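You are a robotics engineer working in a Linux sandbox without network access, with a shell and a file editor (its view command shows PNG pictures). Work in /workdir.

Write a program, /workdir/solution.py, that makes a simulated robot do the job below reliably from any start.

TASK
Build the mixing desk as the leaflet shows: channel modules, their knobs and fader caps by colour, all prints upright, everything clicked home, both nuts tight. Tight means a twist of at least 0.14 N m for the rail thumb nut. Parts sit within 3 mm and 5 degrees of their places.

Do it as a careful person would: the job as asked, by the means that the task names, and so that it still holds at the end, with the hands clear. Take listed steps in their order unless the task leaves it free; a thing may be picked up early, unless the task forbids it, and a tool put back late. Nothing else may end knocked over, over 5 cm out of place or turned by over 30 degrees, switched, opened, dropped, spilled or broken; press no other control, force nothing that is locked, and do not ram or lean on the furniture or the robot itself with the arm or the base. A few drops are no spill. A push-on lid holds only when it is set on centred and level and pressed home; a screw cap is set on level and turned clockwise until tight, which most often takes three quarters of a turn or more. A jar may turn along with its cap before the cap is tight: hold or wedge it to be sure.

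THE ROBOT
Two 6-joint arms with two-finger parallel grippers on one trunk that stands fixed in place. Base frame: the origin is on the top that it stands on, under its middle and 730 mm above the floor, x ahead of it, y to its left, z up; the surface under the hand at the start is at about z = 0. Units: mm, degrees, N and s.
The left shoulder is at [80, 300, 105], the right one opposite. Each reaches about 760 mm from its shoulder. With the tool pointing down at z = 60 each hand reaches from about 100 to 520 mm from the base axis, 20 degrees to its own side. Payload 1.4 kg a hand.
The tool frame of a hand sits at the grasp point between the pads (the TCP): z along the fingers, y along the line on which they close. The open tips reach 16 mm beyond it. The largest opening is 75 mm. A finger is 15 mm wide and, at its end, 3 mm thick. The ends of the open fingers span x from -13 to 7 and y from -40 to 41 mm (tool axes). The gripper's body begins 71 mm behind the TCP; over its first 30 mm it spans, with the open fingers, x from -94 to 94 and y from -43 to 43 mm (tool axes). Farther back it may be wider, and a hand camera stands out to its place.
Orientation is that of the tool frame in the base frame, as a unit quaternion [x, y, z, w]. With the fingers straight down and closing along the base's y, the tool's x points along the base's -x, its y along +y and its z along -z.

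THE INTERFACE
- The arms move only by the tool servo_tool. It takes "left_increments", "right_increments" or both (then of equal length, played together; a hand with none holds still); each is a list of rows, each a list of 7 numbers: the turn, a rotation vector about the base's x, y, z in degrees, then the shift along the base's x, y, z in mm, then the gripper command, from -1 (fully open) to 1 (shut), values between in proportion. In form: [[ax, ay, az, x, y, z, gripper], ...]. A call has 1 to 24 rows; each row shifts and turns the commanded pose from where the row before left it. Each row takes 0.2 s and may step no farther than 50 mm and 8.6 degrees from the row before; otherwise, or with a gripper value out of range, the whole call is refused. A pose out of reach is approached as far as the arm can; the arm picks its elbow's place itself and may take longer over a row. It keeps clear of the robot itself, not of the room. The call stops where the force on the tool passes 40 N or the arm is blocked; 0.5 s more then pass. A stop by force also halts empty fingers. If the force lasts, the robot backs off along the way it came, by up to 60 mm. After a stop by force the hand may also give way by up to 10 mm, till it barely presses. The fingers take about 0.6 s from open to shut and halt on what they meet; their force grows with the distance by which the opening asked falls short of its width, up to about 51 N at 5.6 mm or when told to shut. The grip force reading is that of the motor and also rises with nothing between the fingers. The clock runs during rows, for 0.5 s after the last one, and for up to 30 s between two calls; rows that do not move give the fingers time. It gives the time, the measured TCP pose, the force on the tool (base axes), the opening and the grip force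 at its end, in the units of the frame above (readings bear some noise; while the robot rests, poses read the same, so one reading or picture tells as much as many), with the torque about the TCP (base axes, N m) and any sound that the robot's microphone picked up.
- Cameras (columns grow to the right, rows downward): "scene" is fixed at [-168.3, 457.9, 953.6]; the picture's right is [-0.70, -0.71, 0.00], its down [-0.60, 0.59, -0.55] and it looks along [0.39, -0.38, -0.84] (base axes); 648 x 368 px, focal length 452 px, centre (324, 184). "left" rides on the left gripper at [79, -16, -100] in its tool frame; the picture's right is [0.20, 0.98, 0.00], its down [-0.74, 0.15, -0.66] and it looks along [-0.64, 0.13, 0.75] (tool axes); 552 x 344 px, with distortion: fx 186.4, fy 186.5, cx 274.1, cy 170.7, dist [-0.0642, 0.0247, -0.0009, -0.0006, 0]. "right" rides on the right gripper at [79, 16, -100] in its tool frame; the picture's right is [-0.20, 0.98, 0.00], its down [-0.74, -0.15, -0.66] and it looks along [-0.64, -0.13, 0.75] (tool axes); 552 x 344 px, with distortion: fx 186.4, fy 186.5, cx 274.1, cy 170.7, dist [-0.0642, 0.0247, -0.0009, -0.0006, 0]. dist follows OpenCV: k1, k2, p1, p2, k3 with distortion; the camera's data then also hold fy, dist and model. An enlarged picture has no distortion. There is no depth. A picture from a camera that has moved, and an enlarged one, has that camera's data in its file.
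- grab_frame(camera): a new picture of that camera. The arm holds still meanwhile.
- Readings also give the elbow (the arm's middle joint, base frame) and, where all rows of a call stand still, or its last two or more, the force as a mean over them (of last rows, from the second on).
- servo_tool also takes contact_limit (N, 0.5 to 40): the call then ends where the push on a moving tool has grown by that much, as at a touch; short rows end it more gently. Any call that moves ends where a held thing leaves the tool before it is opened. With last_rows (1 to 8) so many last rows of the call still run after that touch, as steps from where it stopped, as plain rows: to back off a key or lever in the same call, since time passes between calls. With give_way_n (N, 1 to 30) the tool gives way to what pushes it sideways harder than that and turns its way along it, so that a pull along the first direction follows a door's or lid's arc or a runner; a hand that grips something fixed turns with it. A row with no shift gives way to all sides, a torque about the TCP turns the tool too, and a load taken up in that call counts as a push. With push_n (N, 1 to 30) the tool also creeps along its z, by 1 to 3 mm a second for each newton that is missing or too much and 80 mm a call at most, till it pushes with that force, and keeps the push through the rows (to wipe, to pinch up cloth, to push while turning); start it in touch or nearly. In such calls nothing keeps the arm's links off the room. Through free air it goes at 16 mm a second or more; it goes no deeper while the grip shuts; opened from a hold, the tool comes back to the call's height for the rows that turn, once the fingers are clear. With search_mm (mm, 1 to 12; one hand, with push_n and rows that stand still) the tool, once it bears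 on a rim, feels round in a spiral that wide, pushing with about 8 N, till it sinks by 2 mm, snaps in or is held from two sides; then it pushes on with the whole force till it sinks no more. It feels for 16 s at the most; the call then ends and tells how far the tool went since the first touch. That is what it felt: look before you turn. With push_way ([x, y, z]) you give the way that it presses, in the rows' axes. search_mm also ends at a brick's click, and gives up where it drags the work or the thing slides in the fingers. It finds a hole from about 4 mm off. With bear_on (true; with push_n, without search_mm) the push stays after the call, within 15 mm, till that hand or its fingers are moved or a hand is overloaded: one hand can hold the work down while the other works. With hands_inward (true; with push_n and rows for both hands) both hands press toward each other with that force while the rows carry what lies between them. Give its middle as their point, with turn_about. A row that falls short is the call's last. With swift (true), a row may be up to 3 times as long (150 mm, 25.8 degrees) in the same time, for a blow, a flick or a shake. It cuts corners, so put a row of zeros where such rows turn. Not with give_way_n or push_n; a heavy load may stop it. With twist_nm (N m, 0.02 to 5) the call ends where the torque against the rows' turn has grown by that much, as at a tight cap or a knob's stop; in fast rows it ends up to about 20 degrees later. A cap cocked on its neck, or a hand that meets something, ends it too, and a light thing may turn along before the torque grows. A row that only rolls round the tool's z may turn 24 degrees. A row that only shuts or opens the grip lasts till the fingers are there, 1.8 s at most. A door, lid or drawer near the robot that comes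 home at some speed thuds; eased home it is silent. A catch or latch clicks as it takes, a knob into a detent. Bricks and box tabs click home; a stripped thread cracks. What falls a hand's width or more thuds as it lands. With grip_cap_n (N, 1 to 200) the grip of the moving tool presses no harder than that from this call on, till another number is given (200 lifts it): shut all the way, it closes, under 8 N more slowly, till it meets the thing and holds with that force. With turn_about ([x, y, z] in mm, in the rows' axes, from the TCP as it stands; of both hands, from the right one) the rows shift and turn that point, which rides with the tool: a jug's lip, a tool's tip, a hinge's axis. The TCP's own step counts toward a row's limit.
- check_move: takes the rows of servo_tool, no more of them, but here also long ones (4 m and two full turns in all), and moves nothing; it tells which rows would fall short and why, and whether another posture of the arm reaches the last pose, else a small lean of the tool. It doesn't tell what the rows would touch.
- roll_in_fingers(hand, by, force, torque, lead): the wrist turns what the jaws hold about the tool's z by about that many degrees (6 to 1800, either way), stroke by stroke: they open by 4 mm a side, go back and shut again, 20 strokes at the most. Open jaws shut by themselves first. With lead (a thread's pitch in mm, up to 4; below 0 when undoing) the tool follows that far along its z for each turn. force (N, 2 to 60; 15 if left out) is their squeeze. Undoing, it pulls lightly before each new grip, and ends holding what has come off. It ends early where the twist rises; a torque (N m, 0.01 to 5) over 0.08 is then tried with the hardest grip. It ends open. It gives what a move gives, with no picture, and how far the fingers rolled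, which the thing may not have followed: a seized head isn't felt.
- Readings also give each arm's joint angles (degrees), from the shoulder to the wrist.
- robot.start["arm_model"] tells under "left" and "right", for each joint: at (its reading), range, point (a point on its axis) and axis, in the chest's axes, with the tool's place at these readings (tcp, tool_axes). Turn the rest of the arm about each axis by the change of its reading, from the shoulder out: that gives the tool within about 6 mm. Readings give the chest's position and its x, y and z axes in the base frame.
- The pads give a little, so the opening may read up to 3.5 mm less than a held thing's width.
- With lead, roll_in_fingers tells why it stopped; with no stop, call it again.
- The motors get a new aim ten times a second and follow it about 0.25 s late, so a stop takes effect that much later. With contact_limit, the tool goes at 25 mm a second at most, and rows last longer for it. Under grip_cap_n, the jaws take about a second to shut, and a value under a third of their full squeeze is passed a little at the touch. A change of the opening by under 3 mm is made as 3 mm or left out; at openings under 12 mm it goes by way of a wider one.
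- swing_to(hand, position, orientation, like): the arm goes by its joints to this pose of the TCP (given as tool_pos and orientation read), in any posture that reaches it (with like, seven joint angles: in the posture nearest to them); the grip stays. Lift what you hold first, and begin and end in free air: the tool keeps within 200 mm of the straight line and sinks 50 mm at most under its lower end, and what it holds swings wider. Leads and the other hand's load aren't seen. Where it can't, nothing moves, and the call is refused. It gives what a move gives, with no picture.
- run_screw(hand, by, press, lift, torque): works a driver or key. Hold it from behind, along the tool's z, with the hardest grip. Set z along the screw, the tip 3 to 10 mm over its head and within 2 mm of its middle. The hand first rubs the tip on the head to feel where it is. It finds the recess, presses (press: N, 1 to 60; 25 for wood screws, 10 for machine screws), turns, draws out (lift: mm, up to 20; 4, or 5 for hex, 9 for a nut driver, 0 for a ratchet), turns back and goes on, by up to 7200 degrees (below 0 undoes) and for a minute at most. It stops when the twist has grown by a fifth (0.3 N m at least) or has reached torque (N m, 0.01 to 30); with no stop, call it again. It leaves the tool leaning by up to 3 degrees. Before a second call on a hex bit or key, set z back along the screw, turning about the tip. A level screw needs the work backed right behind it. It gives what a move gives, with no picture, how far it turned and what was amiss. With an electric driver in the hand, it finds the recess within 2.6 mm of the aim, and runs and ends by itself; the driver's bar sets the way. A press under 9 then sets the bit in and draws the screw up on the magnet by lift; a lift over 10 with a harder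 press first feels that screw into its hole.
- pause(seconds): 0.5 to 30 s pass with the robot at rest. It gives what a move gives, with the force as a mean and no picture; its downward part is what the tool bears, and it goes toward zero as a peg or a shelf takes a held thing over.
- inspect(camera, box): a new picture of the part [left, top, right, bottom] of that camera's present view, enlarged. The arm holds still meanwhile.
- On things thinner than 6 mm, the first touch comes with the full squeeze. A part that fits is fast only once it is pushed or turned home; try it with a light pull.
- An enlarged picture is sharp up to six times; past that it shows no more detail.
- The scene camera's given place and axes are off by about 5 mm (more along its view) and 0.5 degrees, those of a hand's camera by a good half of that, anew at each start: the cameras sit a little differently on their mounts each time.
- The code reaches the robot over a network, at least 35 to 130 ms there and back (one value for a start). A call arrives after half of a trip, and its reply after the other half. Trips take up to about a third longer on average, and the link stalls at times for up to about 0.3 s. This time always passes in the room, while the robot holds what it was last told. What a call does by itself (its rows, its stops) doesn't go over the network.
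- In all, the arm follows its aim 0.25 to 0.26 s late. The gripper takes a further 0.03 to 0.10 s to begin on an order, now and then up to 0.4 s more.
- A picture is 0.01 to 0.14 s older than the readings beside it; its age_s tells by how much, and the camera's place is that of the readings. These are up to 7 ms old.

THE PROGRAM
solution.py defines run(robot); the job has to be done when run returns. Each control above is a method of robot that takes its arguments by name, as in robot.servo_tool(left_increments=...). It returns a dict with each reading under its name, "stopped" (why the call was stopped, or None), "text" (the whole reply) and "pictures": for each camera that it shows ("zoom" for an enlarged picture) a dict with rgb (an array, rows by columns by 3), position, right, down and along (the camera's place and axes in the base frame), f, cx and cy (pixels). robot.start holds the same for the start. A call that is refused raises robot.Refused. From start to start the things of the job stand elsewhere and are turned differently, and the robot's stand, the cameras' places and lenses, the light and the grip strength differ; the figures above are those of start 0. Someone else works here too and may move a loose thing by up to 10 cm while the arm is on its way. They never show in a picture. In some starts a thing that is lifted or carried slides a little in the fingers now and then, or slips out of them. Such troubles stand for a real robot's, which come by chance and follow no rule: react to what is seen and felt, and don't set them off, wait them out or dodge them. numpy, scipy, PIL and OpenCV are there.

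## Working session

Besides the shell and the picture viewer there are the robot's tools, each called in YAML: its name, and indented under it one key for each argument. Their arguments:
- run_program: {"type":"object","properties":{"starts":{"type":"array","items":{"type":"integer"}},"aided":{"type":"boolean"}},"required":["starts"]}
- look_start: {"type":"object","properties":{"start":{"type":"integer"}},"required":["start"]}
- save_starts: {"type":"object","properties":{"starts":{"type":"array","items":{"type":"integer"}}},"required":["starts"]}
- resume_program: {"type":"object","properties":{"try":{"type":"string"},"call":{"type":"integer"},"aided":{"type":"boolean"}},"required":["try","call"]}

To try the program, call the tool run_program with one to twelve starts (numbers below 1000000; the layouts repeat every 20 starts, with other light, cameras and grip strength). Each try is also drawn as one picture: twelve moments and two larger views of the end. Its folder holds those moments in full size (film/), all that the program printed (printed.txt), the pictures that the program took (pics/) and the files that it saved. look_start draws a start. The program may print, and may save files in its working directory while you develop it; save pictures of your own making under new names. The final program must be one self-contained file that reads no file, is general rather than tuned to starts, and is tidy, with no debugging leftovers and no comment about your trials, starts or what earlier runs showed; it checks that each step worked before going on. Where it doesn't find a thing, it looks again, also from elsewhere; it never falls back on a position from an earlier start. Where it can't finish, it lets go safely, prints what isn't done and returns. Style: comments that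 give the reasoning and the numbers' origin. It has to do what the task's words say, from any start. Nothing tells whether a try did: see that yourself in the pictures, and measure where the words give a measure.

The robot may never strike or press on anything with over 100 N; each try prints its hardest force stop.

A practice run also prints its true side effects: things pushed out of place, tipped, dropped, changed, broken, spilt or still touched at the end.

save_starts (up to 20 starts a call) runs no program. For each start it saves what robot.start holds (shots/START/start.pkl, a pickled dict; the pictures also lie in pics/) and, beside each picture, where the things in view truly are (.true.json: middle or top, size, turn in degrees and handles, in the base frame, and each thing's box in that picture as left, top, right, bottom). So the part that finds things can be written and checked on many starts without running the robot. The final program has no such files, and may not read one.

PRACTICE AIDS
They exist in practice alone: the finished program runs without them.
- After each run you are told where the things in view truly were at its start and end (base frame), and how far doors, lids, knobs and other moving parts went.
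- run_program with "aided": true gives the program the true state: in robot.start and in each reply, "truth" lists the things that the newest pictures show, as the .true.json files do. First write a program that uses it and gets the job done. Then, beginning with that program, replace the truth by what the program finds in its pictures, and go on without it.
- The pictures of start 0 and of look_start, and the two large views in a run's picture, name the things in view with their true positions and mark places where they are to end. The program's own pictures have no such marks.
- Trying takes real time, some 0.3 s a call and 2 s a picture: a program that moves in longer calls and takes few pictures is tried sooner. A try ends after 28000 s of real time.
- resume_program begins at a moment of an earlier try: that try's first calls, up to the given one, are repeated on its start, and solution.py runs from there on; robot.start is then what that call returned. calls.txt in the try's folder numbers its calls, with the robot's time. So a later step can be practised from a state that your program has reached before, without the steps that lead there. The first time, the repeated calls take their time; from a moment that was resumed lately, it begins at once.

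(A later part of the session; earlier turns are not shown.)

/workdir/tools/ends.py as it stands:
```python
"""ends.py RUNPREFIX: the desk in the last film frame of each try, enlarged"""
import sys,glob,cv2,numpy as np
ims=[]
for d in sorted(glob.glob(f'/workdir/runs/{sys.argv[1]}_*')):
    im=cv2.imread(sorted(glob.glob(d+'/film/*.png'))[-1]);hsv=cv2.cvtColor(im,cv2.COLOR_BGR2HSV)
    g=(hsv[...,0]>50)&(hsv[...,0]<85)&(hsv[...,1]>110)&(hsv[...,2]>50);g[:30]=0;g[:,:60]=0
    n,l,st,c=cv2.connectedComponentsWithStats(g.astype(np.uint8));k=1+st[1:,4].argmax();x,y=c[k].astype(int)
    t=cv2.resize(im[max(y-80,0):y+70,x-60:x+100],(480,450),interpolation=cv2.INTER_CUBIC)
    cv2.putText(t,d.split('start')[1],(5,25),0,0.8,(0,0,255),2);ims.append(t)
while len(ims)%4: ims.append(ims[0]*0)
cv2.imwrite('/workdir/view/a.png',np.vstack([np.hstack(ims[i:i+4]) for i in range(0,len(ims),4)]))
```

run_program:
  starts: [160,161,163,165,167,169,170,172,174,175,176,179]

```text
start 160: the program ran to its end; ended at 1459 s after 1004 calls; force stops 0; side effects: none; picture: runs/032_start160/film.png
truly, at the start (base frame, mm): module clamp rail middle [138.0, -37.0, 10.0], turned -60.0 degrees; red channel module middle [429.0, 346.0, 34.0], turned -90.0 degrees; red fader cap middle [242.0, 269.0, 18.0], turned -93.0 degrees; green channel module middle [429.0, 407.0, 34.0], turned -90.0 degrees; yellow channel module middle [429.0, 224.0, 34.0], turned -90.0 degrees; green fader cap middle [275.0, 325.0, 18.0], turned 24.0 degrees; yellow fader cap middle [293.0, 407.0, 18.0], turned -95.0 degrees; blue channel module middle [429.0, 285.0, 34.0], turned -90.0 degrees; blue channel knob middle [234.0, -235.0, 19.0], turned 102.0 degrees; blue fader cap middle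 [317.0, 365.0, 18.0], turned 115.0 degrees; yellow channel knob middle [244.0, -344.0, 9.0], turned -7.0 degrees; rail thumb nut middle [408.0, -210.0, 18.0], turned 174.0 degrees; rail thumb nut middle [433.0, -258.0, 18.0], turned -13.0 degrees; level meter module middle [483.0, -183.0, 29.0], turned -90.0 degrees; plug-in battery pack middle [464.0, -342.0, 24.0], turned 83.0 degrees; stub aerial middle [403.0, -295.0, 59.0], turned -90.0 degrees
truly, at the end (base frame, mm): module clamp rail middle [415.0, 60.0, 66.0], turned -90.0 degrees; red channel module middle [354.0, 137.0, 59.0], turned -90.0 degrees; red channel knob middle [377.0, 137.0, 78.0], turned -75.0 degrees; red fader cap middle [315.0, 137.0, 77.0], turned -90.0 degrees; green channel module middle [354.0, 33.0, 59.0], turned -90.0 degrees; yellow channel module middle [354.0, 85.0, 59.0], turned -90.0 degrees; green channel knob middle [377.0, 33.0, 78.0], turned 52.0 degrees; green fader cap middle [315.0, 33.0, 77.0], turned 90.0 degrees; yellow fader cap middle [315.0, 85.0, 77.0], turned -90.0 degrees; blue channel module middle [354.0, -19.0, 59.0], turned -90.0 degrees; blue channel knob middle [377.0, -19.0, 78.0], turned 125.0 degrees; blue fader cap middle [315.0, -19.0, 77.0], turned 90.0 degrees; yellow channel knob middle [377.0, 85.0, 78.0], turned 121.0 degrees; rail thumb nut middle [416.0, 111.0, 83.0], turned 86.0 degrees; rail thumb nut middle [416.0, 7.0, 83.0], turned -28.0 degrees; level meter module middle [451.0, -80.0, 54.0], turned -90.0 degrees
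green knob: the right arm cannot reach
green knob: the right arm cannot reach
green knob: the right arm cannot reach
The desk is built.

start 161: the program ran to its end; ended at 1332 s after 898 calls; force stops 0; side effects: none; picture: runs/032_start161/film.png
truly, at the start (base frame, mm): module clamp rail middle [145.0, -44.0, 10.0], turned -80.0 degrees; red channel module middle [429.0, 246.0, 34.0], turned -90.0 degrees; red fader cap middle [199.0, 68.0, 14.0], turned -101.0 degrees; green channel module middle [429.0, 307.0, 34.0], turned -90.0 degrees; yellow channel module middle [429.0, 124.0, 34.0], turned -90.0 degrees; yellow fader cap middle [237.0, 294.0, 18.0], turned 124.0 degrees; blue channel module middle [429.0, 185.0, 34.0], turned -90.0 degrees; blue fader cap middle [254.0, 230.0, 18.0], turned 15.0 degrees; rail thumb nut middle [403.0, -275.0, 18.0], turned -90.0 degrees; rail thumb nut middle [403.0, -335.0, 18.0], turned -90.0 degrees; level meter module middle [521.0, -320.0, 27.0], turned 66.0 degrees; plug-in battery pack middle [212.0, -416.0, 29.0], turned 112.0 degrees; stub aerial middle [403.0, -395.0, 59.0], turned -90.0 degrees; headphone level knob middle [363.0, -259.0, 19.0], turned -179.0 degrees; large master knob middle [338.0, -365.0, 20.0], turned -90.0 degrees; mixing desk case middle [378.0, -75.0, 50.0], turned -90.0 degrees
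truly, at the end (base frame, mm): module clamp rail middle [415.0, -40.0, 66.0], turned 90.0 degrees; red channel module middle [354.0, 37.0, 59.0], turned -90.0 degrees; red channel knob middle [377.0, 37.0, 78.0], turned 38.0 degrees; red fader cap middle [315.0, 37.0, 77.0], turned 91.0 degrees; green channel module middle [354.0, -67.0, 59.0], turned -90.0 degrees; yellow channel module middle [355.0, -15.0, 59.0], turned -90.0 degrees; green fader cap middle [315.0, -67.0, 77.0], turned -90.0 degrees; yellow fader cap middle [316.0, -15.0, 77.0], turned 90.0 degrees; blue channel module middle [354.0, -119.0, 59.0], turned -90.0 degrees; blue fader cap middle [316.0, -119.0, 77.0], turned -90.0 degrees; yellow channel knob middle [378.0, -15.0, 78.0], turned -1.0 degrees; rail thumb nut middle [416.0, 11.0, 83.0], turned 128.0 degrees; rail thumb nut middle [416.0, -93.0, 83.0], turned 26.0 degrees; level meter module middle [450.0, -180.0, 54.0], turned -90.0 degrees; plug-in battery pack middle [464.0, -45.0, 56.0], turned -90.0 degrees; stub aerial middle [464.0, 43.0, 81.0], turned -136.0 degrees
right nut: it is not to be seen between the fingers
The desk is built.

start 163: the program ran to its end; ended at 1415 s after 979 calls; force stops 0; side effects: none; picture: runs/032_start163/film.png
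truly, at the start (base frame, mm): module clamp rail middle [139.0, -91.0, 10.0], turned -69.0 degrees; red channel module middle [429.0, 246.0, 34.0], turned -90.0 degrees; red channel knob middle [273.0, -313.0, 19.0], turned -90.0 degrees; red fader cap middle [271.0, 114.0, 18.0], turned -17.0 degrees; green channel module middle [406.0, 335.0, 26.0], turned 90.0 degrees; yellow channel module middle [429.0, 124.0, 34.0], turned -90.0 degrees; green channel knob middle [233.0, -263.0, 19.0], turned -116.0 degrees; green fader cap middle [316.0, 174.0, 18.0], turned 153.0 degrees; yellow fader cap middle [293.0, 307.0, 18.0], turned -95.0 degrees; blue channel module middle [429.0, 185.0, 34.0], turned -90.0 degrees; blue channel knob middle [189.0, -354.0, 9.0], turned 90.0 degrees; blue fader cap middle [233.0, 289.0, 18.0], turned -107.0 degrees; yellow channel knob middle [213.0, -411.0, 19.0], turned 47.0 degrees; rail thumb nut middle [403.0, -275.0, 18.0], turned -90.0 degrees; rail thumb nut middle [403.0, -335.0, 18.0], turned -90.0 degrees; level meter module middle [483.0, -283.0, 29.0], turned -90.0 degrees
truly, at the end (base frame, mm): module clamp rail middle [416.0, -40.0, 66.0], turned 90.0 degrees; red channel module middle [354.0, 37.0, 59.0], turned -90.0 degrees; red channel knob middle [377.0, 37.0, 78.0], turned -168.0 degrees; red fader cap middle [315.0, 37.0, 77.0], turned -90.0 degrees; green channel module middle [354.0, -67.0, 59.0], turned -90.0 degrees; yellow channel module middle [355.0, -15.0, 59.0], turned -90.0 degrees; green channel knob middle [377.0, -67.0, 78.0], turned 140.0 degrees; green fader cap middle [315.0, -67.0, 77.0], turned -90.0 degrees; yellow fader cap middle [316.0, -15.0, 77.0], turned -89.0 degrees; blue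 channel module middle [354.0, -119.0, 59.0], turned -90.0 degrees; blue channel knob middle [377.0, -119.0, 78.0], turned 84.0 degrees; blue fader cap middle [315.0, -119.0, 77.0], turned 89.0 degrees; yellow channel knob middle [378.0, -15.0, 78.0], turned -1.0 degrees; rail thumb nut middle [416.0, 11.0, 83.0], turned 39.0 degrees; rail thumb nut middle [416.0, -93.0, 83.0], turned -80.0 degrees; level meter module middle [450.0, -180.0, 54.0], turned -90.0 degrees
The desk is built.

start 165: the program ran to its end; ended at 1481 s after 1110 calls; force stops 0; side effects: none; picture: runs/032_start165/film.png
truly, at the start (base frame, mm): module clamp rail middle [169.0, 7.0, 16.0], turned 58.0 degrees; red channel module middle [429.0, 346.0, 34.0], turned -90.0 degrees; red fader cap middle [210.0, 202.0, 18.0], turned 55.0 degrees; green channel module middle [429.0, 407.0, 34.0], turned -90.0 degrees; yellow channel module middle [429.0, 224.0, 34.0], turned -90.0 degrees; green channel knob middle [196.0, -113.0, 9.0], turned 46.0 degrees; yellow fader cap middle [199.0, 419.0, 14.0], turned -127.0 degrees; blue channel module middle [429.0, 285.0, 34.0], turned -90.0 degrees; blue channel knob middle [295.0, -260.0, 19.0], turned 99.0 degrees; blue fader cap middle [185.0, 360.0, 8.0], turned 45.0 degrees; yellow channel knob middle [295.0, -303.0, 19.0], turned 83.0 degrees; rail thumb nut middle [416.0, -157.0, 18.0], turned -133.0 degrees; rail thumb nut middle [383.0, -250.0, 18.0], turned 156.0 degrees; level meter module middle [483.0, -183.0, 29.0], turned -90.0 degrees; plug-in battery pack middle [538.0, -280.0, 27.0], turned 67.0 degrees; stub aerial middle [403.0, -295.0, 59.0], turned -90.0 degrees
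truly, at the end (base frame, mm): module clamp rail middle [416.0, 60.0, 66.0], turned 90.0 degrees; red channel module middle [354.0, 137.0, 59.0], turned -90.0 degrees; red channel knob middle [377.0, 137.0, 78.0], turned -154.0 degrees; red fader cap middle [315.0, 137.0, 77.0], turned -90.0 degrees; green channel module middle [354.0, 33.0, 59.0], turned -90.0 degrees; yellow channel module middle [354.0, 85.0, 59.0], turned -90.0 degrees; green channel knob middle [377.0, 33.0, 78.0], turned -52.0 degrees; green fader cap middle [315.0, 33.0, 77.0], turned 90.0 degrees; yellow fader cap middle [315.0, 85.0, 77.0], turned 90.0 degrees; blue channel module middle [354.0, -19.0, 59.0], turned -90.0 degrees; blue fader cap middle [315.0, -19.0, 77.0], turned 91.0 degrees; yellow channel knob middle [377.0, 85.0, 78.0], turned 11.0 degrees; rail thumb nut middle [416.0, 111.0, 83.0], turned -50.0 degrees; level meter module middle [450.0, -80.0, 54.0], turned -90.0 degrees; plug-in battery pack middle [464.0, 55.0, 56.0], turned -90.0 degrees; stub aerial middle [464.0, 144.0, 81.0], turned 14.0 degrees
green fader cap: stopped in row 6 (left hand): the held thing left the tool; the commanded pose is now the mea
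The desk is built.

start 167: the program ran to its end; ended at 1331 s after 956 calls; force stops 0; side effects: none; picture: runs/032_start167/film.png
truly, at the start (base frame, mm): module clamp rail middle [129.0, 89.0, 17.0], turned -122.0 degrees; red channel module middle [379.0, 396.0, 34.0], turned -90.0 degrees; red channel knob middle [161.0, -160.0, 19.0], turned 45.0 degrees; red fader cap middle [148.0, 211.0, 14.0], turned -75.0 degrees; green channel module middle [379.0, 457.0, 34.0], turned -90.0 degrees; yellow channel module middle [379.0, 274.0, 34.0], turned -90.0 degrees; green channel knob middle [142.0, -71.0, 9.0], turned -89.0 degrees; green fader cap middle [265.0, 314.0, 18.0], turned 37.0 degrees; yellow fader cap middle [244.0, 488.0, 14.0], turned -26.0 degrees; blue channel module middle [379.0, 335.0, 34.0], turned -90.0 degrees; blue channel knob middle [215.0, -178.0, 19.0], turned -142.0 degrees; yellow channel knob middle [165.0, -257.0, 19.0], turned -20.0 degrees; rail thumb nut middle [395.0, -122.0, 18.0], turned 128.0 degrees; rail thumb nut middle [388.0, -164.0, 18.0], turned 160.0 degrees; level meter module middle [477.0, -148.0, 25.0], turned 173.0 degrees; plug-in battery pack middle [500.0, -264.0, 29.0], turned -127.0 degrees
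truly, at the end (base frame, mm): module clamp rail middle [366.0, 109.0, 66.0], turned -90.0 degrees; red channel module middle [303.0, 187.0, 59.0], turned -90.0 degrees; red channel knob middle [326.0, 187.0, 78.0], turned -121.0 degrees; red fader cap middle [264.0, 187.0, 77.0], turned 92.0 degrees; green channel module middle [304.0, 83.0, 59.0], turned -90.0 degrees; yellow channel module middle [304.0, 135.0, 59.0], turned -90.0 degrees; green channel knob middle [327.0, 83.0, 78.0], turned 101.0 degrees; green fader cap middle [265.0, 83.0, 77.0], turned 90.0 degrees; yellow fader cap middle [265.0, 135.0, 77.0], turned -90.0 degrees; blue channel module middle [304.0, 31.0, 59.0], turned -90.0 degrees; blue channel knob middle [327.0, 31.0, 78.0], turned 99.0 degrees; blue fader cap middle [265.0, 31.0, 77.0], turned -90.0 degrees; yellow channel knob middle [327.0, 135.0, 78.0], turned 63.0 degrees; rail thumb nut middle [366.0, 161.0, 83.0], turned -158.0 degrees; rail thumb nut middle [366.0, 57.0, 83.0], turned -30.0 degrees; level meter module middle [399.0, -30.0, 54.0], turned -90.0 degrees
red fader cap: the left arm cannot reach
The desk is built.

start 169: the program ran to its end; ended at 1330 s after 911 calls; force stops 0; side effects: none; picture: runs/032_start169/film.png
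truly, at the start (base frame, mm): module clamp rail middle [193.0, 60.0, 10.0], turned -87.0 degrees; red channel module middle [429.0, 446.0, 34.0], turned -90.0 degrees; red channel knob middle [193.0, -121.0, 9.0], turned 94.0 degrees; red fader cap middle [322.0, 308.0, 18.0], turned 113.0 degrees; green channel module middle [407.0, 544.0, 25.0], turned 90.0 degrees; yellow channel module middle [429.0, 324.0, 34.0], turned -90.0 degrees; green channel knob middle [260.0, -51.0, 19.0], turned -67.0 degrees; green fader cap middle [308.0, 394.0, 18.0], turned -21.0 degrees; blue channel module middle [429.0, 385.0, 34.0], turned -90.0 degrees; blue channel knob middle [228.0, -149.0, 19.0], turned 101.0 degrees; blue fader cap middle [229.0, 415.0, 18.0], turned 38.0 degrees; yellow channel knob middle [239.0, -198.0, 19.0], turned -88.0 degrees; rail thumb nut middle [403.0, -75.0, 18.0], turned -90.0 degrees; rail thumb nut middle [380.0, -115.0, 18.0], turned -83.0 degrees; level meter module middle [483.0, -83.0, 29.0], turned -90.0 degrees; plug-in battery pack middle [558.0, -136.0, 29.0], turned 130.0 degrees
truly, at the end (base frame, mm): module clamp rail middle [417.0, 160.0, 66.0], turned 90.0 degrees; red channel module middle [354.0, 237.0, 59.0], turned -90.0 degrees; red channel knob middle [378.0, 237.0, 78.0], turned -67.0 degrees; red fader cap middle [316.0, 237.0, 77.0], turned 90.0 degrees; green channel module middle [354.0, 133.0, 59.0], turned -90.0 degrees; yellow channel module middle [354.0, 185.0, 59.0], turned -90.0 degrees; green channel knob middle [377.0, 133.0, 78.0], turned 156.0 degrees; green fader cap middle [315.0, 133.0, 77.0], turned -90.0 degrees; yellow fader cap middle [316.0, 185.0, 77.0], turned -90.0 degrees; blue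 channel module middle [354.0, 81.0, 59.0], turned -90.0 degrees; blue channel knob middle [377.0, 81.0, 78.0], turned 115.0 degrees; blue fader cap middle [315.0, 81.0, 77.0], turned -90.0 degrees; yellow channel knob middle [378.0, 185.0, 78.0], turned 104.0 degrees; rail thumb nut middle [416.0, 211.0, 83.0], turned 137.0 degrees; rail thumb nut middle [416.0, 107.0, 83.0], turned 85.0 degrees; level meter module middle [450.0, 20.0, 54.0], turned -90.0 degrees
The desk is built.

start 170: the program ran to its end; ended at 1231 s after 845 calls; force stops 0; side effects: none; picture: runs/032_start170/film.png
truly, at the start (base frame, mm): module clamp rail middle [152.0, -71.0, 10.0], turned -93.0 degrees; red channel module middle [429.0, 146.0, 34.0], turned -90.0 degrees; red channel knob middle [216.0, -436.0, 19.0], turned -135.0 degrees; red fader cap middle [261.0, 17.0, 18.0], turned 21.0 degrees; green channel module middle [416.0, 225.0, 32.0], turned -66.0 degrees; yellow channel module middle [429.0, 24.0, 34.0], turned -90.0 degrees; green channel knob middle [210.0, -388.0, 19.0], turned -79.0 degrees; green fader cap middle [227.0, 56.0, 18.0], turned -5.0 degrees; yellow fader cap middle [246.0, 198.0, 18.0], turned -165.0 degrees; blue channel module middle [429.0, 85.0, 34.0], turned -90.0 degrees; blue channel knob middle [273.0, -460.0, 19.0], turned -90.0 degrees; blue fader cap middle [200.0, 135.0, 15.0], turned -114.0 degrees; yellow channel knob middle [217.0, -520.0, 19.0], turned 133.0 degrees; rail thumb nut middle [400.0, -364.0, 18.0], turned -2.0 degrees; rail thumb nut middle [402.0, -422.0, 18.0], turned 32.0 degrees; level meter module middle [471.0, -384.0, 29.0], turned 52.0 degrees
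truly, at the end (base frame, mm): module clamp rail middle [415.0, -140.0, 66.0], turned 90.0 degrees; red channel module middle [354.0, -63.0, 59.0], turned -90.0 degrees; red channel knob middle [377.0, -63.0, 78.0], turned 152.0 degrees; red fader cap middle [315.0, -63.0, 77.0], turned -90.0 degrees; green channel module middle [354.0, -167.0, 59.0], turned -90.0 degrees; yellow channel module middle [354.0, -115.0, 59.0], turned -90.0 degrees; green channel knob middle [377.0, -167.0, 78.0], turned 176.0 degrees; green fader cap middle [315.0, -167.0, 77.0], turned -90.0 degrees; yellow fader cap middle [316.0, -115.0, 77.0], turned 90.0 degrees; blue channel module middle [354.0, -219.0, 59.0], turned -90.0 degrees; blue channel knob middle [377.0, -219.0, 78.0], turned 4.0 degrees; blue fader cap middle [315.0, -219.0, 77.0], turned 90.0 degrees; yellow channel knob middle [378.0, -115.0, 78.0], turned 52.0 degrees; rail thumb nut middle [416.0, -89.0, 83.0], turned -134.0 degrees; rail thumb nut middle [416.0, -193.0, 83.0], turned 151.0 degrees; level meter module middle [450.0, -280.0, 54.0], turned -90.0 degrees
The desk is built.

start 172: the program ran to its end; ended at 1284 s after 897 calls; force stops 0; side effects: none; picture: runs/032_start172/film.png
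truly, at the start (base frame, mm): module clamp rail middle [140.0, 55.0, 18.0], turned 117.0 degrees; red channel module middle [379.0, 396.0, 34.0], turned -90.0 degrees; red channel knob middle [249.0, -179.0, 19.0], turned 60.0 degrees; red fader cap middle [193.0, 209.0, 18.0], turned 174.0 degrees; green channel module middle [379.0, 457.0, 34.0], turned -90.0 degrees; yellow channel module middle [379.0, 274.0, 34.0], turned -90.0 degrees; green fader cap middle [200.0, 357.0, 18.0], turned -102.0 degrees; yellow fader cap middle [145.0, 473.0, 8.0], turned 29.0 degrees; blue channel module middle [379.0, 335.0, 34.0], turned -90.0 degrees; blue channel knob middle [180.0, -220.0, 19.0], turned -1.0 degrees; blue fader cap middle [175.0, 404.0, 18.0], turned 6.0 degrees; yellow channel knob middle [226.0, -293.0, 9.0], turned 161.0 degrees; rail thumb nut middle [389.0, -109.0, 18.0], turned 86.0 degrees; rail thumb nut middle [407.0, -192.0, 18.0], turned 155.0 degrees; level meter module middle [433.0, -133.0, 29.0], turned -90.0 degrees; plug-in battery pack middle [495.0, -252.0, 29.0], turned 121.0 degrees
truly, at the end (base frame, mm): module clamp rail middle [366.0, 110.0, 66.0], turned 90.0 degrees; red channel module middle [304.0, 187.0, 59.0], turned -90.0 degrees; red channel knob middle [327.0, 187.0, 78.0], turned -54.0 degrees; green channel module middle [305.0, 83.0, 59.0], turned -90.0 degrees; yellow channel module middle [305.0, 135.0, 59.0], turned -90.0 degrees; green channel knob middle [328.0, 83.0, 78.0], turned -41.0 degrees; green fader cap middle [266.0, 83.0, 77.0], turned 90.0 degrees; yellow fader cap middle [266.0, 135.0, 77.0], turned 89.0 degrees; blue channel module middle [305.0, 31.0, 59.0], turned -90.0 degrees; blue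 channel knob middle [328.0, 31.0, 78.0], turned 16.0 degrees; blue fader cap middle [266.0, 31.0, 77.0], turned -90.0 degrees; yellow channel knob middle [328.0, 135.0, 78.0], turned -170.0 degrees; rail thumb nut middle [366.0, 161.0, 83.0], turned -56.0 degrees; rail thumb nut middle [366.0, 57.0, 83.0], turned -23.0 degrees; level meter module middle [401.0, -30.0, 54.0], turned -90.0 degrees; plug-in battery pack middle [414.0, 105.0, 56.0], turned -90.0 degrees
rail: stopped in row 5 (left hand): the held thing left the tool; the commanded pose is now the measured one
yellow fader cap: it is no longer where it was
The desk is built.

start 174: the program ran to its end; ended at 1223 s after 858 calls; force stops 0; side effects: none; picture: runs/032_start174/film.png
truly, at the start (base frame, mm): module clamp rail middle [174.0, -44.0, 10.0], turned 87.0 degrees; red channel module middle [429.0, 46.0, 34.0], turned -90.0 degrees; red channel knob middle [273.0, -513.0, 19.0], turned -90.0 degrees; red fader cap middle [304.0, -66.0, 18.0], turned 179.0 degrees; green channel module middle [429.0, 107.0, 34.0], turned -90.0 degrees; yellow channel module middle [429.0, -76.0, 34.0], turned -90.0 degrees; green channel knob middle [234.0, -486.0, 19.0], turned 59.0 degrees; green fader cap middle [270.0, -12.0, 18.0], turned 157.0 degrees; yellow fader cap middle [317.0, 84.0, 18.0], turned 176.0 degrees; blue channel module middle [429.0, -15.0, 34.0], turned -90.0 degrees; blue channel knob middle [221.0, -532.0, 19.0], turned -149.0 degrees; blue fader cap middle [253.0, 68.0, 18.0], turned 45.0 degrees; rail thumb nut middle [431.0, -453.0, 18.0], turned -161.0 degrees; rail thumb nut middle [403.0, -535.0, 18.0], turned -90.0 degrees; level meter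 module middle [557.0, -508.0, 27.0], turned -5.0 degrees; plug-in battery pack middle [518.0, -614.0, 29.0], turned 73.0 degrees
truly, at the end (base frame, mm): module clamp rail middle [416.0, -240.0, 66.0], turned 90.0 degrees; red channel module middle [354.0, -163.0, 59.0], turned -90.0 degrees; red channel knob middle [377.0, -163.0, 78.0], turned -5.0 degrees; red fader cap middle [315.0, -163.0, 77.0], turned 90.0 degrees; green channel module middle [354.0, -267.0, 59.0], turned -90.0 degrees; yellow channel module middle [355.0, -215.0, 59.0], turned -90.0 degrees; green channel knob middle [377.0, -267.0, 78.0], turned 38.0 degrees; green fader cap middle [315.0, -267.0, 77.0], turned 90.0 degrees; yellow fader cap middle [316.0, -215.0, 77.0], turned 90.0 degrees; blue channel module middle [354.0, -319.0, 59.0], turned -90.0 degrees; blue channel knob middle [377.0, -319.0, 78.0], turned -100.0 degrees; blue fader cap middle [315.0, -319.0, 77.0], turned -90.0 degrees; yellow channel knob middle [378.0, -215.0, 78.0], turned -65.0 degrees; rail thumb nut middle [416.0, -189.0, 83.0], turned -116.0 degrees; rail thumb nut middle [416.0, -293.0, 83.0], turned 112.0 degrees; level meter module middle [450.0, -380.0, 54.0], turned -90.0 degrees
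yellow fader cap: it is no longer where it was
The desk is built.

start 175: the program ran to its end; ended at 1794 s after 1258 calls; force stops 0; side effects: none; picture: runs/032_start175/film.png
truly, at the start (base frame, mm): module clamp rail middle [194.0, -40.0, 17.0], turned -105.0 degrees; red channel module middle [429.0, 246.0, 34.0], turned -90.0 degrees; red channel knob middle [237.0, -290.0, 19.0], turned 31.0 degrees; red fader cap middle [224.0, 85.0, 18.0], turned 64.0 degrees; green channel module middle [429.0, 307.0, 34.0], turned -90.0 degrees; yellow channel module middle [429.0, 124.0, 34.0], turned -90.0 degrees; green channel knob middle [273.0, -266.0, 19.0], turned -90.0 degrees; green fader cap middle [277.0, 185.0, 18.0], turned -152.0 degrees; yellow fader cap middle [262.0, 283.0, 18.0], turned -94.0 degrees; blue channel module middle [429.0, 185.0, 34.0], turned -90.0 degrees; blue fader cap middle [225.0, 232.0, 18.0], turned -4.0 degrees; yellow channel knob middle [283.0, -439.0, 9.0], turned 40.0 degrees; rail thumb nut middle [384.0, -294.0, 18.0], turned -144.0 degrees; rail thumb nut middle [428.0, -327.0, 18.0], turned 129.0 degrees; level meter module middle [483.0, -283.0, 29.0], turned -90.0 degrees; plug-in battery pack middle [525.0, -478.0, 19.0], turned 28.0 degrees
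truly, at the end (base frame, mm): module clamp rail middle [415.0, -40.0, 66.0], turned -90.0 degrees; red channel module middle [354.0, 37.0, 59.0], turned -90.0 degrees; red channel knob middle [377.0, 37.0, 78.0], turned 60.0 degrees; red fader cap middle [315.0, 37.0, 77.0], turned 90.0 degrees; green channel module middle [354.0, -67.0, 59.0], turned -90.0 degrees; yellow channel module middle [354.0, -15.0, 59.0], turned -90.0 degrees; green channel knob middle [377.0, -67.0, 78.0], turned -51.0 degrees; green fader cap middle [315.0, -67.0, 77.0], turned 90.0 degrees; yellow fader cap middle [315.0, -15.0, 77.0], turned -90.0 degrees; blue channel module middle [354.0, -119.0, 59.0], turned -90.0 degrees; blue channel knob middle [377.0, -119.0, 78.0], turned -96.0 degrees; blue fader cap middle [315.0, -119.0, 77.0], turned -90.0 degrees; yellow channel knob middle [377.0, -15.0, 78.0], turned 60.0 degrees; rail thumb nut middle [416.0, 11.0, 83.0], turned 111.0 degrees; rail thumb nut middle [416.0, -93.0, 83.0], turned -125.0 degrees; level meter module middle [450.0, -180.0, 54.0], turned -90.0 degrees
battery: stopped in row 20 (right hand): the held thing left the tool; the commanded pose is now the measured 
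battery: stopped in row 16 (left hand): the held thing left the tool; the commanded pose is now the measured o
The desk is built.

start 176: the program ran to its end; ended at 1463 s after 1005 calls; force stops 0; side effects: none; picture: runs/032_start176/film.png
truly, at the start (base frame, mm): module clamp rail middle [180.0, -123.0, 17.0], turned -131.0 degrees; red channel module middle [429.0, 246.0, 34.0], turned -90.0 degrees; red channel knob middle [195.0, -328.0, 9.0], turned -86.0 degrees; red fader cap middle [224.0, 116.0, 18.0], turned -49.0 degrees; green channel module middle [429.0, 307.0, 34.0], turned -90.0 degrees; yellow channel module middle [429.0, 124.0, 34.0], turned -90.0 degrees; green channel knob middle [199.0, -266.0, 9.0], turned 20.0 degrees; green fader cap middle [199.0, 229.0, 14.0], turned -55.0 degrees; yellow fader cap middle [295.0, 287.0, 18.0], turned 4.0 degrees; blue channel module middle [429.0, 185.0, 34.0], turned -90.0 degrees; blue channel knob middle [273.0, -360.0, 19.0], turned -90.0 degrees; blue fader cap middle [293.0, 246.0, 18.0], turned -100.0 degrees; rail thumb nut middle [370.0, -254.0, 18.0], turned 0.0 degrees; rail thumb nut middle [411.0, -359.0, 18.0], turned -135.0 degrees; level meter module middle [448.0, -282.0, 25.0], turned -135.0 degrees; plug-in battery pack middle [563.0, -466.0, 17.0], turned 43.0 degrees
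truly, at the end (base frame, mm): module clamp rail middle [415.0, -40.0, 66.0], turned -90.0 degrees; red channel module middle [354.0, 37.0, 59.0], turned -90.0 degrees; red channel knob middle [377.0, 37.0, 78.0], turned -129.0 degrees; red fader cap middle [315.0, 37.0, 77.0], turned 90.0 degrees; green channel module middle [354.0, -67.0, 59.0], turned -90.0 degrees; yellow channel module middle [354.0, -15.0, 59.0], turned -90.0 degrees; green channel knob middle [377.0, -67.0, 78.0], turned 11.0 degrees; green fader cap middle [315.0, -67.0, 77.0], turned 89.0 degrees; yellow fader cap middle [316.0, -15.0, 77.0], turned -90.0 degrees; blue channel module middle [355.0, -119.0, 59.0], turned -90.0 degrees; blue channel knob middle [378.0, -119.0, 78.0], turned -75.0 degrees; blue fader cap middle [316.0, -119.0, 77.0], turned 89.0 degrees; yellow channel knob middle [378.0, -15.0, 78.0], turned -4.0 degrees; rail thumb nut middle [416.0, -93.0, 83.0], turned 30.0 degrees; rail thumb nut middle [416.0, 11.0, 83.0], turned 160.0 degrees; level meter module middle [450.0, -180.0, 54.0], turned -90.0 degrees
red knob: stopped in row 9 (right hand): the held thing left the tool; the commanded pose is now the measured 
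battery: stopped in row 9 (right hand): the held thing left the tool; the commanded pose is now the measured o
The desk is built.

start 179: the program ran to its end; ended at 1494 s after 1010 calls; force stops 0; side effects: none; picture: runs/032_start179/film.png
truly, at the start (base frame, mm): module clamp rail middle [113.0, -58.0, 10.0], turned 86.0 degrees; red channel module middle [379.0, 246.0, 34.0], turned -90.0 degrees; red channel knob middle [186.0, -309.0, 19.0], turned 67.0 degrees; red fader cap middle [243.0, 124.0, 18.0], turned -82.0 degrees; green channel module middle [379.0, 307.0, 34.0], turned -90.0 degrees; yellow channel module middle [379.0, 124.0, 34.0], turned -90.0 degrees; green channel knob middle [126.0, -245.0, 9.0], turned 44.0 degrees; green fader cap middle [142.0, 166.0, 8.0], turned 30.0 degrees; yellow fader cap middle [223.0, 355.0, 8.0], turned -86.0 degrees; blue channel module middle [379.0, 185.0, 34.0], turned -90.0 degrees; yellow channel knob middle [253.0, -428.0, 19.0], turned -62.0 degrees; rail thumb nut middle [353.0, -275.0, 18.0], turned -90.0 degrees; rail thumb nut middle [379.0, -312.0, 18.0], turned 178.0 degrees; level meter module middle [433.0, -283.0, 29.0], turned -90.0 degrees; plug-in battery pack middle [474.0, -413.0, 26.0], turned -58.0 degrees; stub aerial middle [353.0, -395.0, 59.0], turned -90.0 degrees
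truly, at the end (base frame, mm): module clamp rail middle [366.0, -39.0, 66.0], turned 90.0 degrees; red channel module middle [304.0, 38.0, 59.0], turned -90.0 degrees; red channel knob middle [327.0, 38.0, 78.0], turned 176.0 degrees; red fader cap middle [265.0, 38.0, 77.0], turned -90.0 degrees; green channel module middle [304.0, -66.0, 59.0], turned -90.0 degrees; yellow channel module middle [305.0, -14.0, 59.0], turned -90.0 degrees; green channel knob middle [327.0, -66.0, 78.0], turned -156.0 degrees; green fader cap middle [265.0, -66.0, 77.0], turned 90.0 degrees; yellow fader cap middle [266.0, -14.0, 77.0], turned 90.0 degrees; blue channel module middle [304.0, -118.0, 59.0], turned -90.0 degrees; blue channel knob middle [327.0, -118.0, 78.0], turned 138.0 degrees; blue fader cap middle [265.0, -118.0, 77.0], turned 90.0 degrees; yellow channel knob middle [328.0, -14.0, 78.0], turned 33.0 degrees; rail thumb nut middle [366.0, 12.0, 83.0], turned -98.0 degrees; rail thumb nut middle [366.0, -92.0, 83.0], turned 5.0 degrees; level meter module middle [400.0, -179.0, 54.0], turned -90.0 degrees
blue knob: stopped in row 1 (right hand): the held thing left the tool; the commanded pose is now the measured
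The desk is built.
```

```bash
cd /workdir; mkdir -p bak_032; cp src/*.py bak_032/; python tools/missstat.py 032; python tools/ends.py 032; grep -n -B12 "cannot reach" runs/032_start160/log.txt | cut -c1-190 | head -70
```

```text
module 48 fail 0 misses [45  3] first depth [0.6 2.2 2.3]
     in: mean [ 0.8 -0.   3.2] sd [0.8 0.4 1.1] 48
rail 12 fail 0 misses [11  1] first depth [0.1]
     in: mean [0.3 0.1 0.3] sd [0.5 0.8 0.4] 12
nut 24 fail 0 misses [24] first depth []
     in: mean [ 0.1 -0.   5.3] sd [0.4 0.4 0.9] 24
knob 49 fail 1 misses [44  5] first depth [-0.5  0.4  1.   1.1  1.6]
     in: mean [0.  0.  0.7] sd [0.4 0.4 0.5] 35
cap 49 fail 1 misses [47  2] first depth [2.2 2.5]
battery 13 fail 1 misses [11  2] first depth [1.7 1.9]
     in: mean [-0.4  0.7  2.5] sd [0.8 1.2 0.8] 12
meter 12 fail 0 misses [12] first depth []
     in: mean [-0.  -0.2  3.9] sd [0.3 0.9 0.8] 11
master knob 12 fail 0 misses [8 4] first depth [0.4 0.4 0.7 0.8]
     in: mean [-0.1 -0.2  0.3] sd [0.4 0.4 0.7] 11
phones knob 12 fail 0 misses [11  1] first depth [1.6]
     in: mean [ 0.3 -0.3  0.5] sd [0.3 0.3 0.4] 10
aerial 12 fail 0 misses [11  1] first depth [2.5]
     in: mean [ 0.3 -0.   2.7] sd [1.6 1.1 1.3] 12
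309-[ 1745 c581]   desk 581 0.75 1724 [ 0.2 -0.1 -0.  -1.1  0.4  0.3]
310-[ 1745 c581]   at [ 2.3  0.8 11.2] tilt [-0.2 -0.1]  F [1. 1. 0.] 
311-[ 1749 c583]   load 583 f311 0.83 65 [-0.   0.6 -0.  -0.2 -0.   0.4] | 0.89 65 [ 0.2  5.5 -0.2 -0.5 -0.2  1.6] 16.0
312-[ 1749 c583]   desk 583 0.77 1751 [ 0.  -0.1  0.  -0.1  0.2 -0.1]
313-[ 1749 c583]   at [-0.2 -0.3 13. ] tilt [0.1 0.2]  F [ 1.  0. -0.] 
314-[ 1757 c586]   touch False -1.2:3 -1.8:7 side [ 0.5 -0.1] F [-4. -2.]
315-[ 1765 c588] heard: snap
316-[ 1765 c588]   press True -9.1:4 -13.4:14 side [-5.9  0. ] F [1. 1.]
317-[ 1778 c592] HOME yellow knob click
318-[ 1779 c593] snapshot 593 green knob
319-[ 1782 c593] choose green knob right cost 7.9 lean 36 w 17.0 hold [ 0.  11.1 17.5] 50
320-[ 1791 c596] study green knob 596 True [-181.7 -184.7  -40.3] tilt 85.6 ev [96. 34.]
321:[ 1794 c600] PRINT green knob: the right arm cannot reach
322-[ 1801 c604] CHECK desk [0. 0. 0. 0. 0. 0.]
323-[ 1801 c605] snapshot 605 green knob
324-[ 1801 c605] SURVEY 1 green knob [-181.7 -184.7  -40.3]
325-[ 1806 c608] study green knob 608 True [-180.3 -185.1  -39.4] tilt 92.8 ev [51. 25.]
326-[ 1809 c608] choose green knob right cost 9.4 lean 33 w 17.0 hold [ 0.  10.4 14.2] 60
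327-[ 1814 c610] study green knob 610 True [-180.7 -183.9  -38.9] tilt 93.0 ev [76. 43.]
328:[ 1818 c615] PRINT green knob: the right arm cannot reach
329-[ 1823 c619] CHECK desk [0. 0. 0. 0. 0. 0.]
330-[ 1824 c620] snapshot 620 green knob
331-[ 1824 c620] SURVEY 1 green knob [-180.7 -183.9  -38.9]
332-[ 1828 c623] study green knob 623 True [-180.4 -183.3  -41.2] tilt 89.4 ev [41. 24.]
333-[ 1832 c625] study green knob 625 False [-180.4 -183.3  -41.2] tilt 89.4 ev [41. 24.]
334-[ 1836 c628] study green knob 628 True [-179.7 -185.6  -35.9] tilt 85.5 ev [47. 13.]
335-[ 1841 c630] study green knob 630 True [-181.2 -183.2  -39.1] tilt 85.9 ev [107.  24.]
336-[ 1845 c630] choose green knob right cost 7.9 lean 36 w 17.0 hold [ 2.9 10.7 17.5] 50
337-[ 1854 c633] study green knob 633 True [-182.  -183.7  -38.7] tilt 85.8 ev [153.  33.]
338:[ 1857 c637] PRINT green knob: the right arm cannot reach
```

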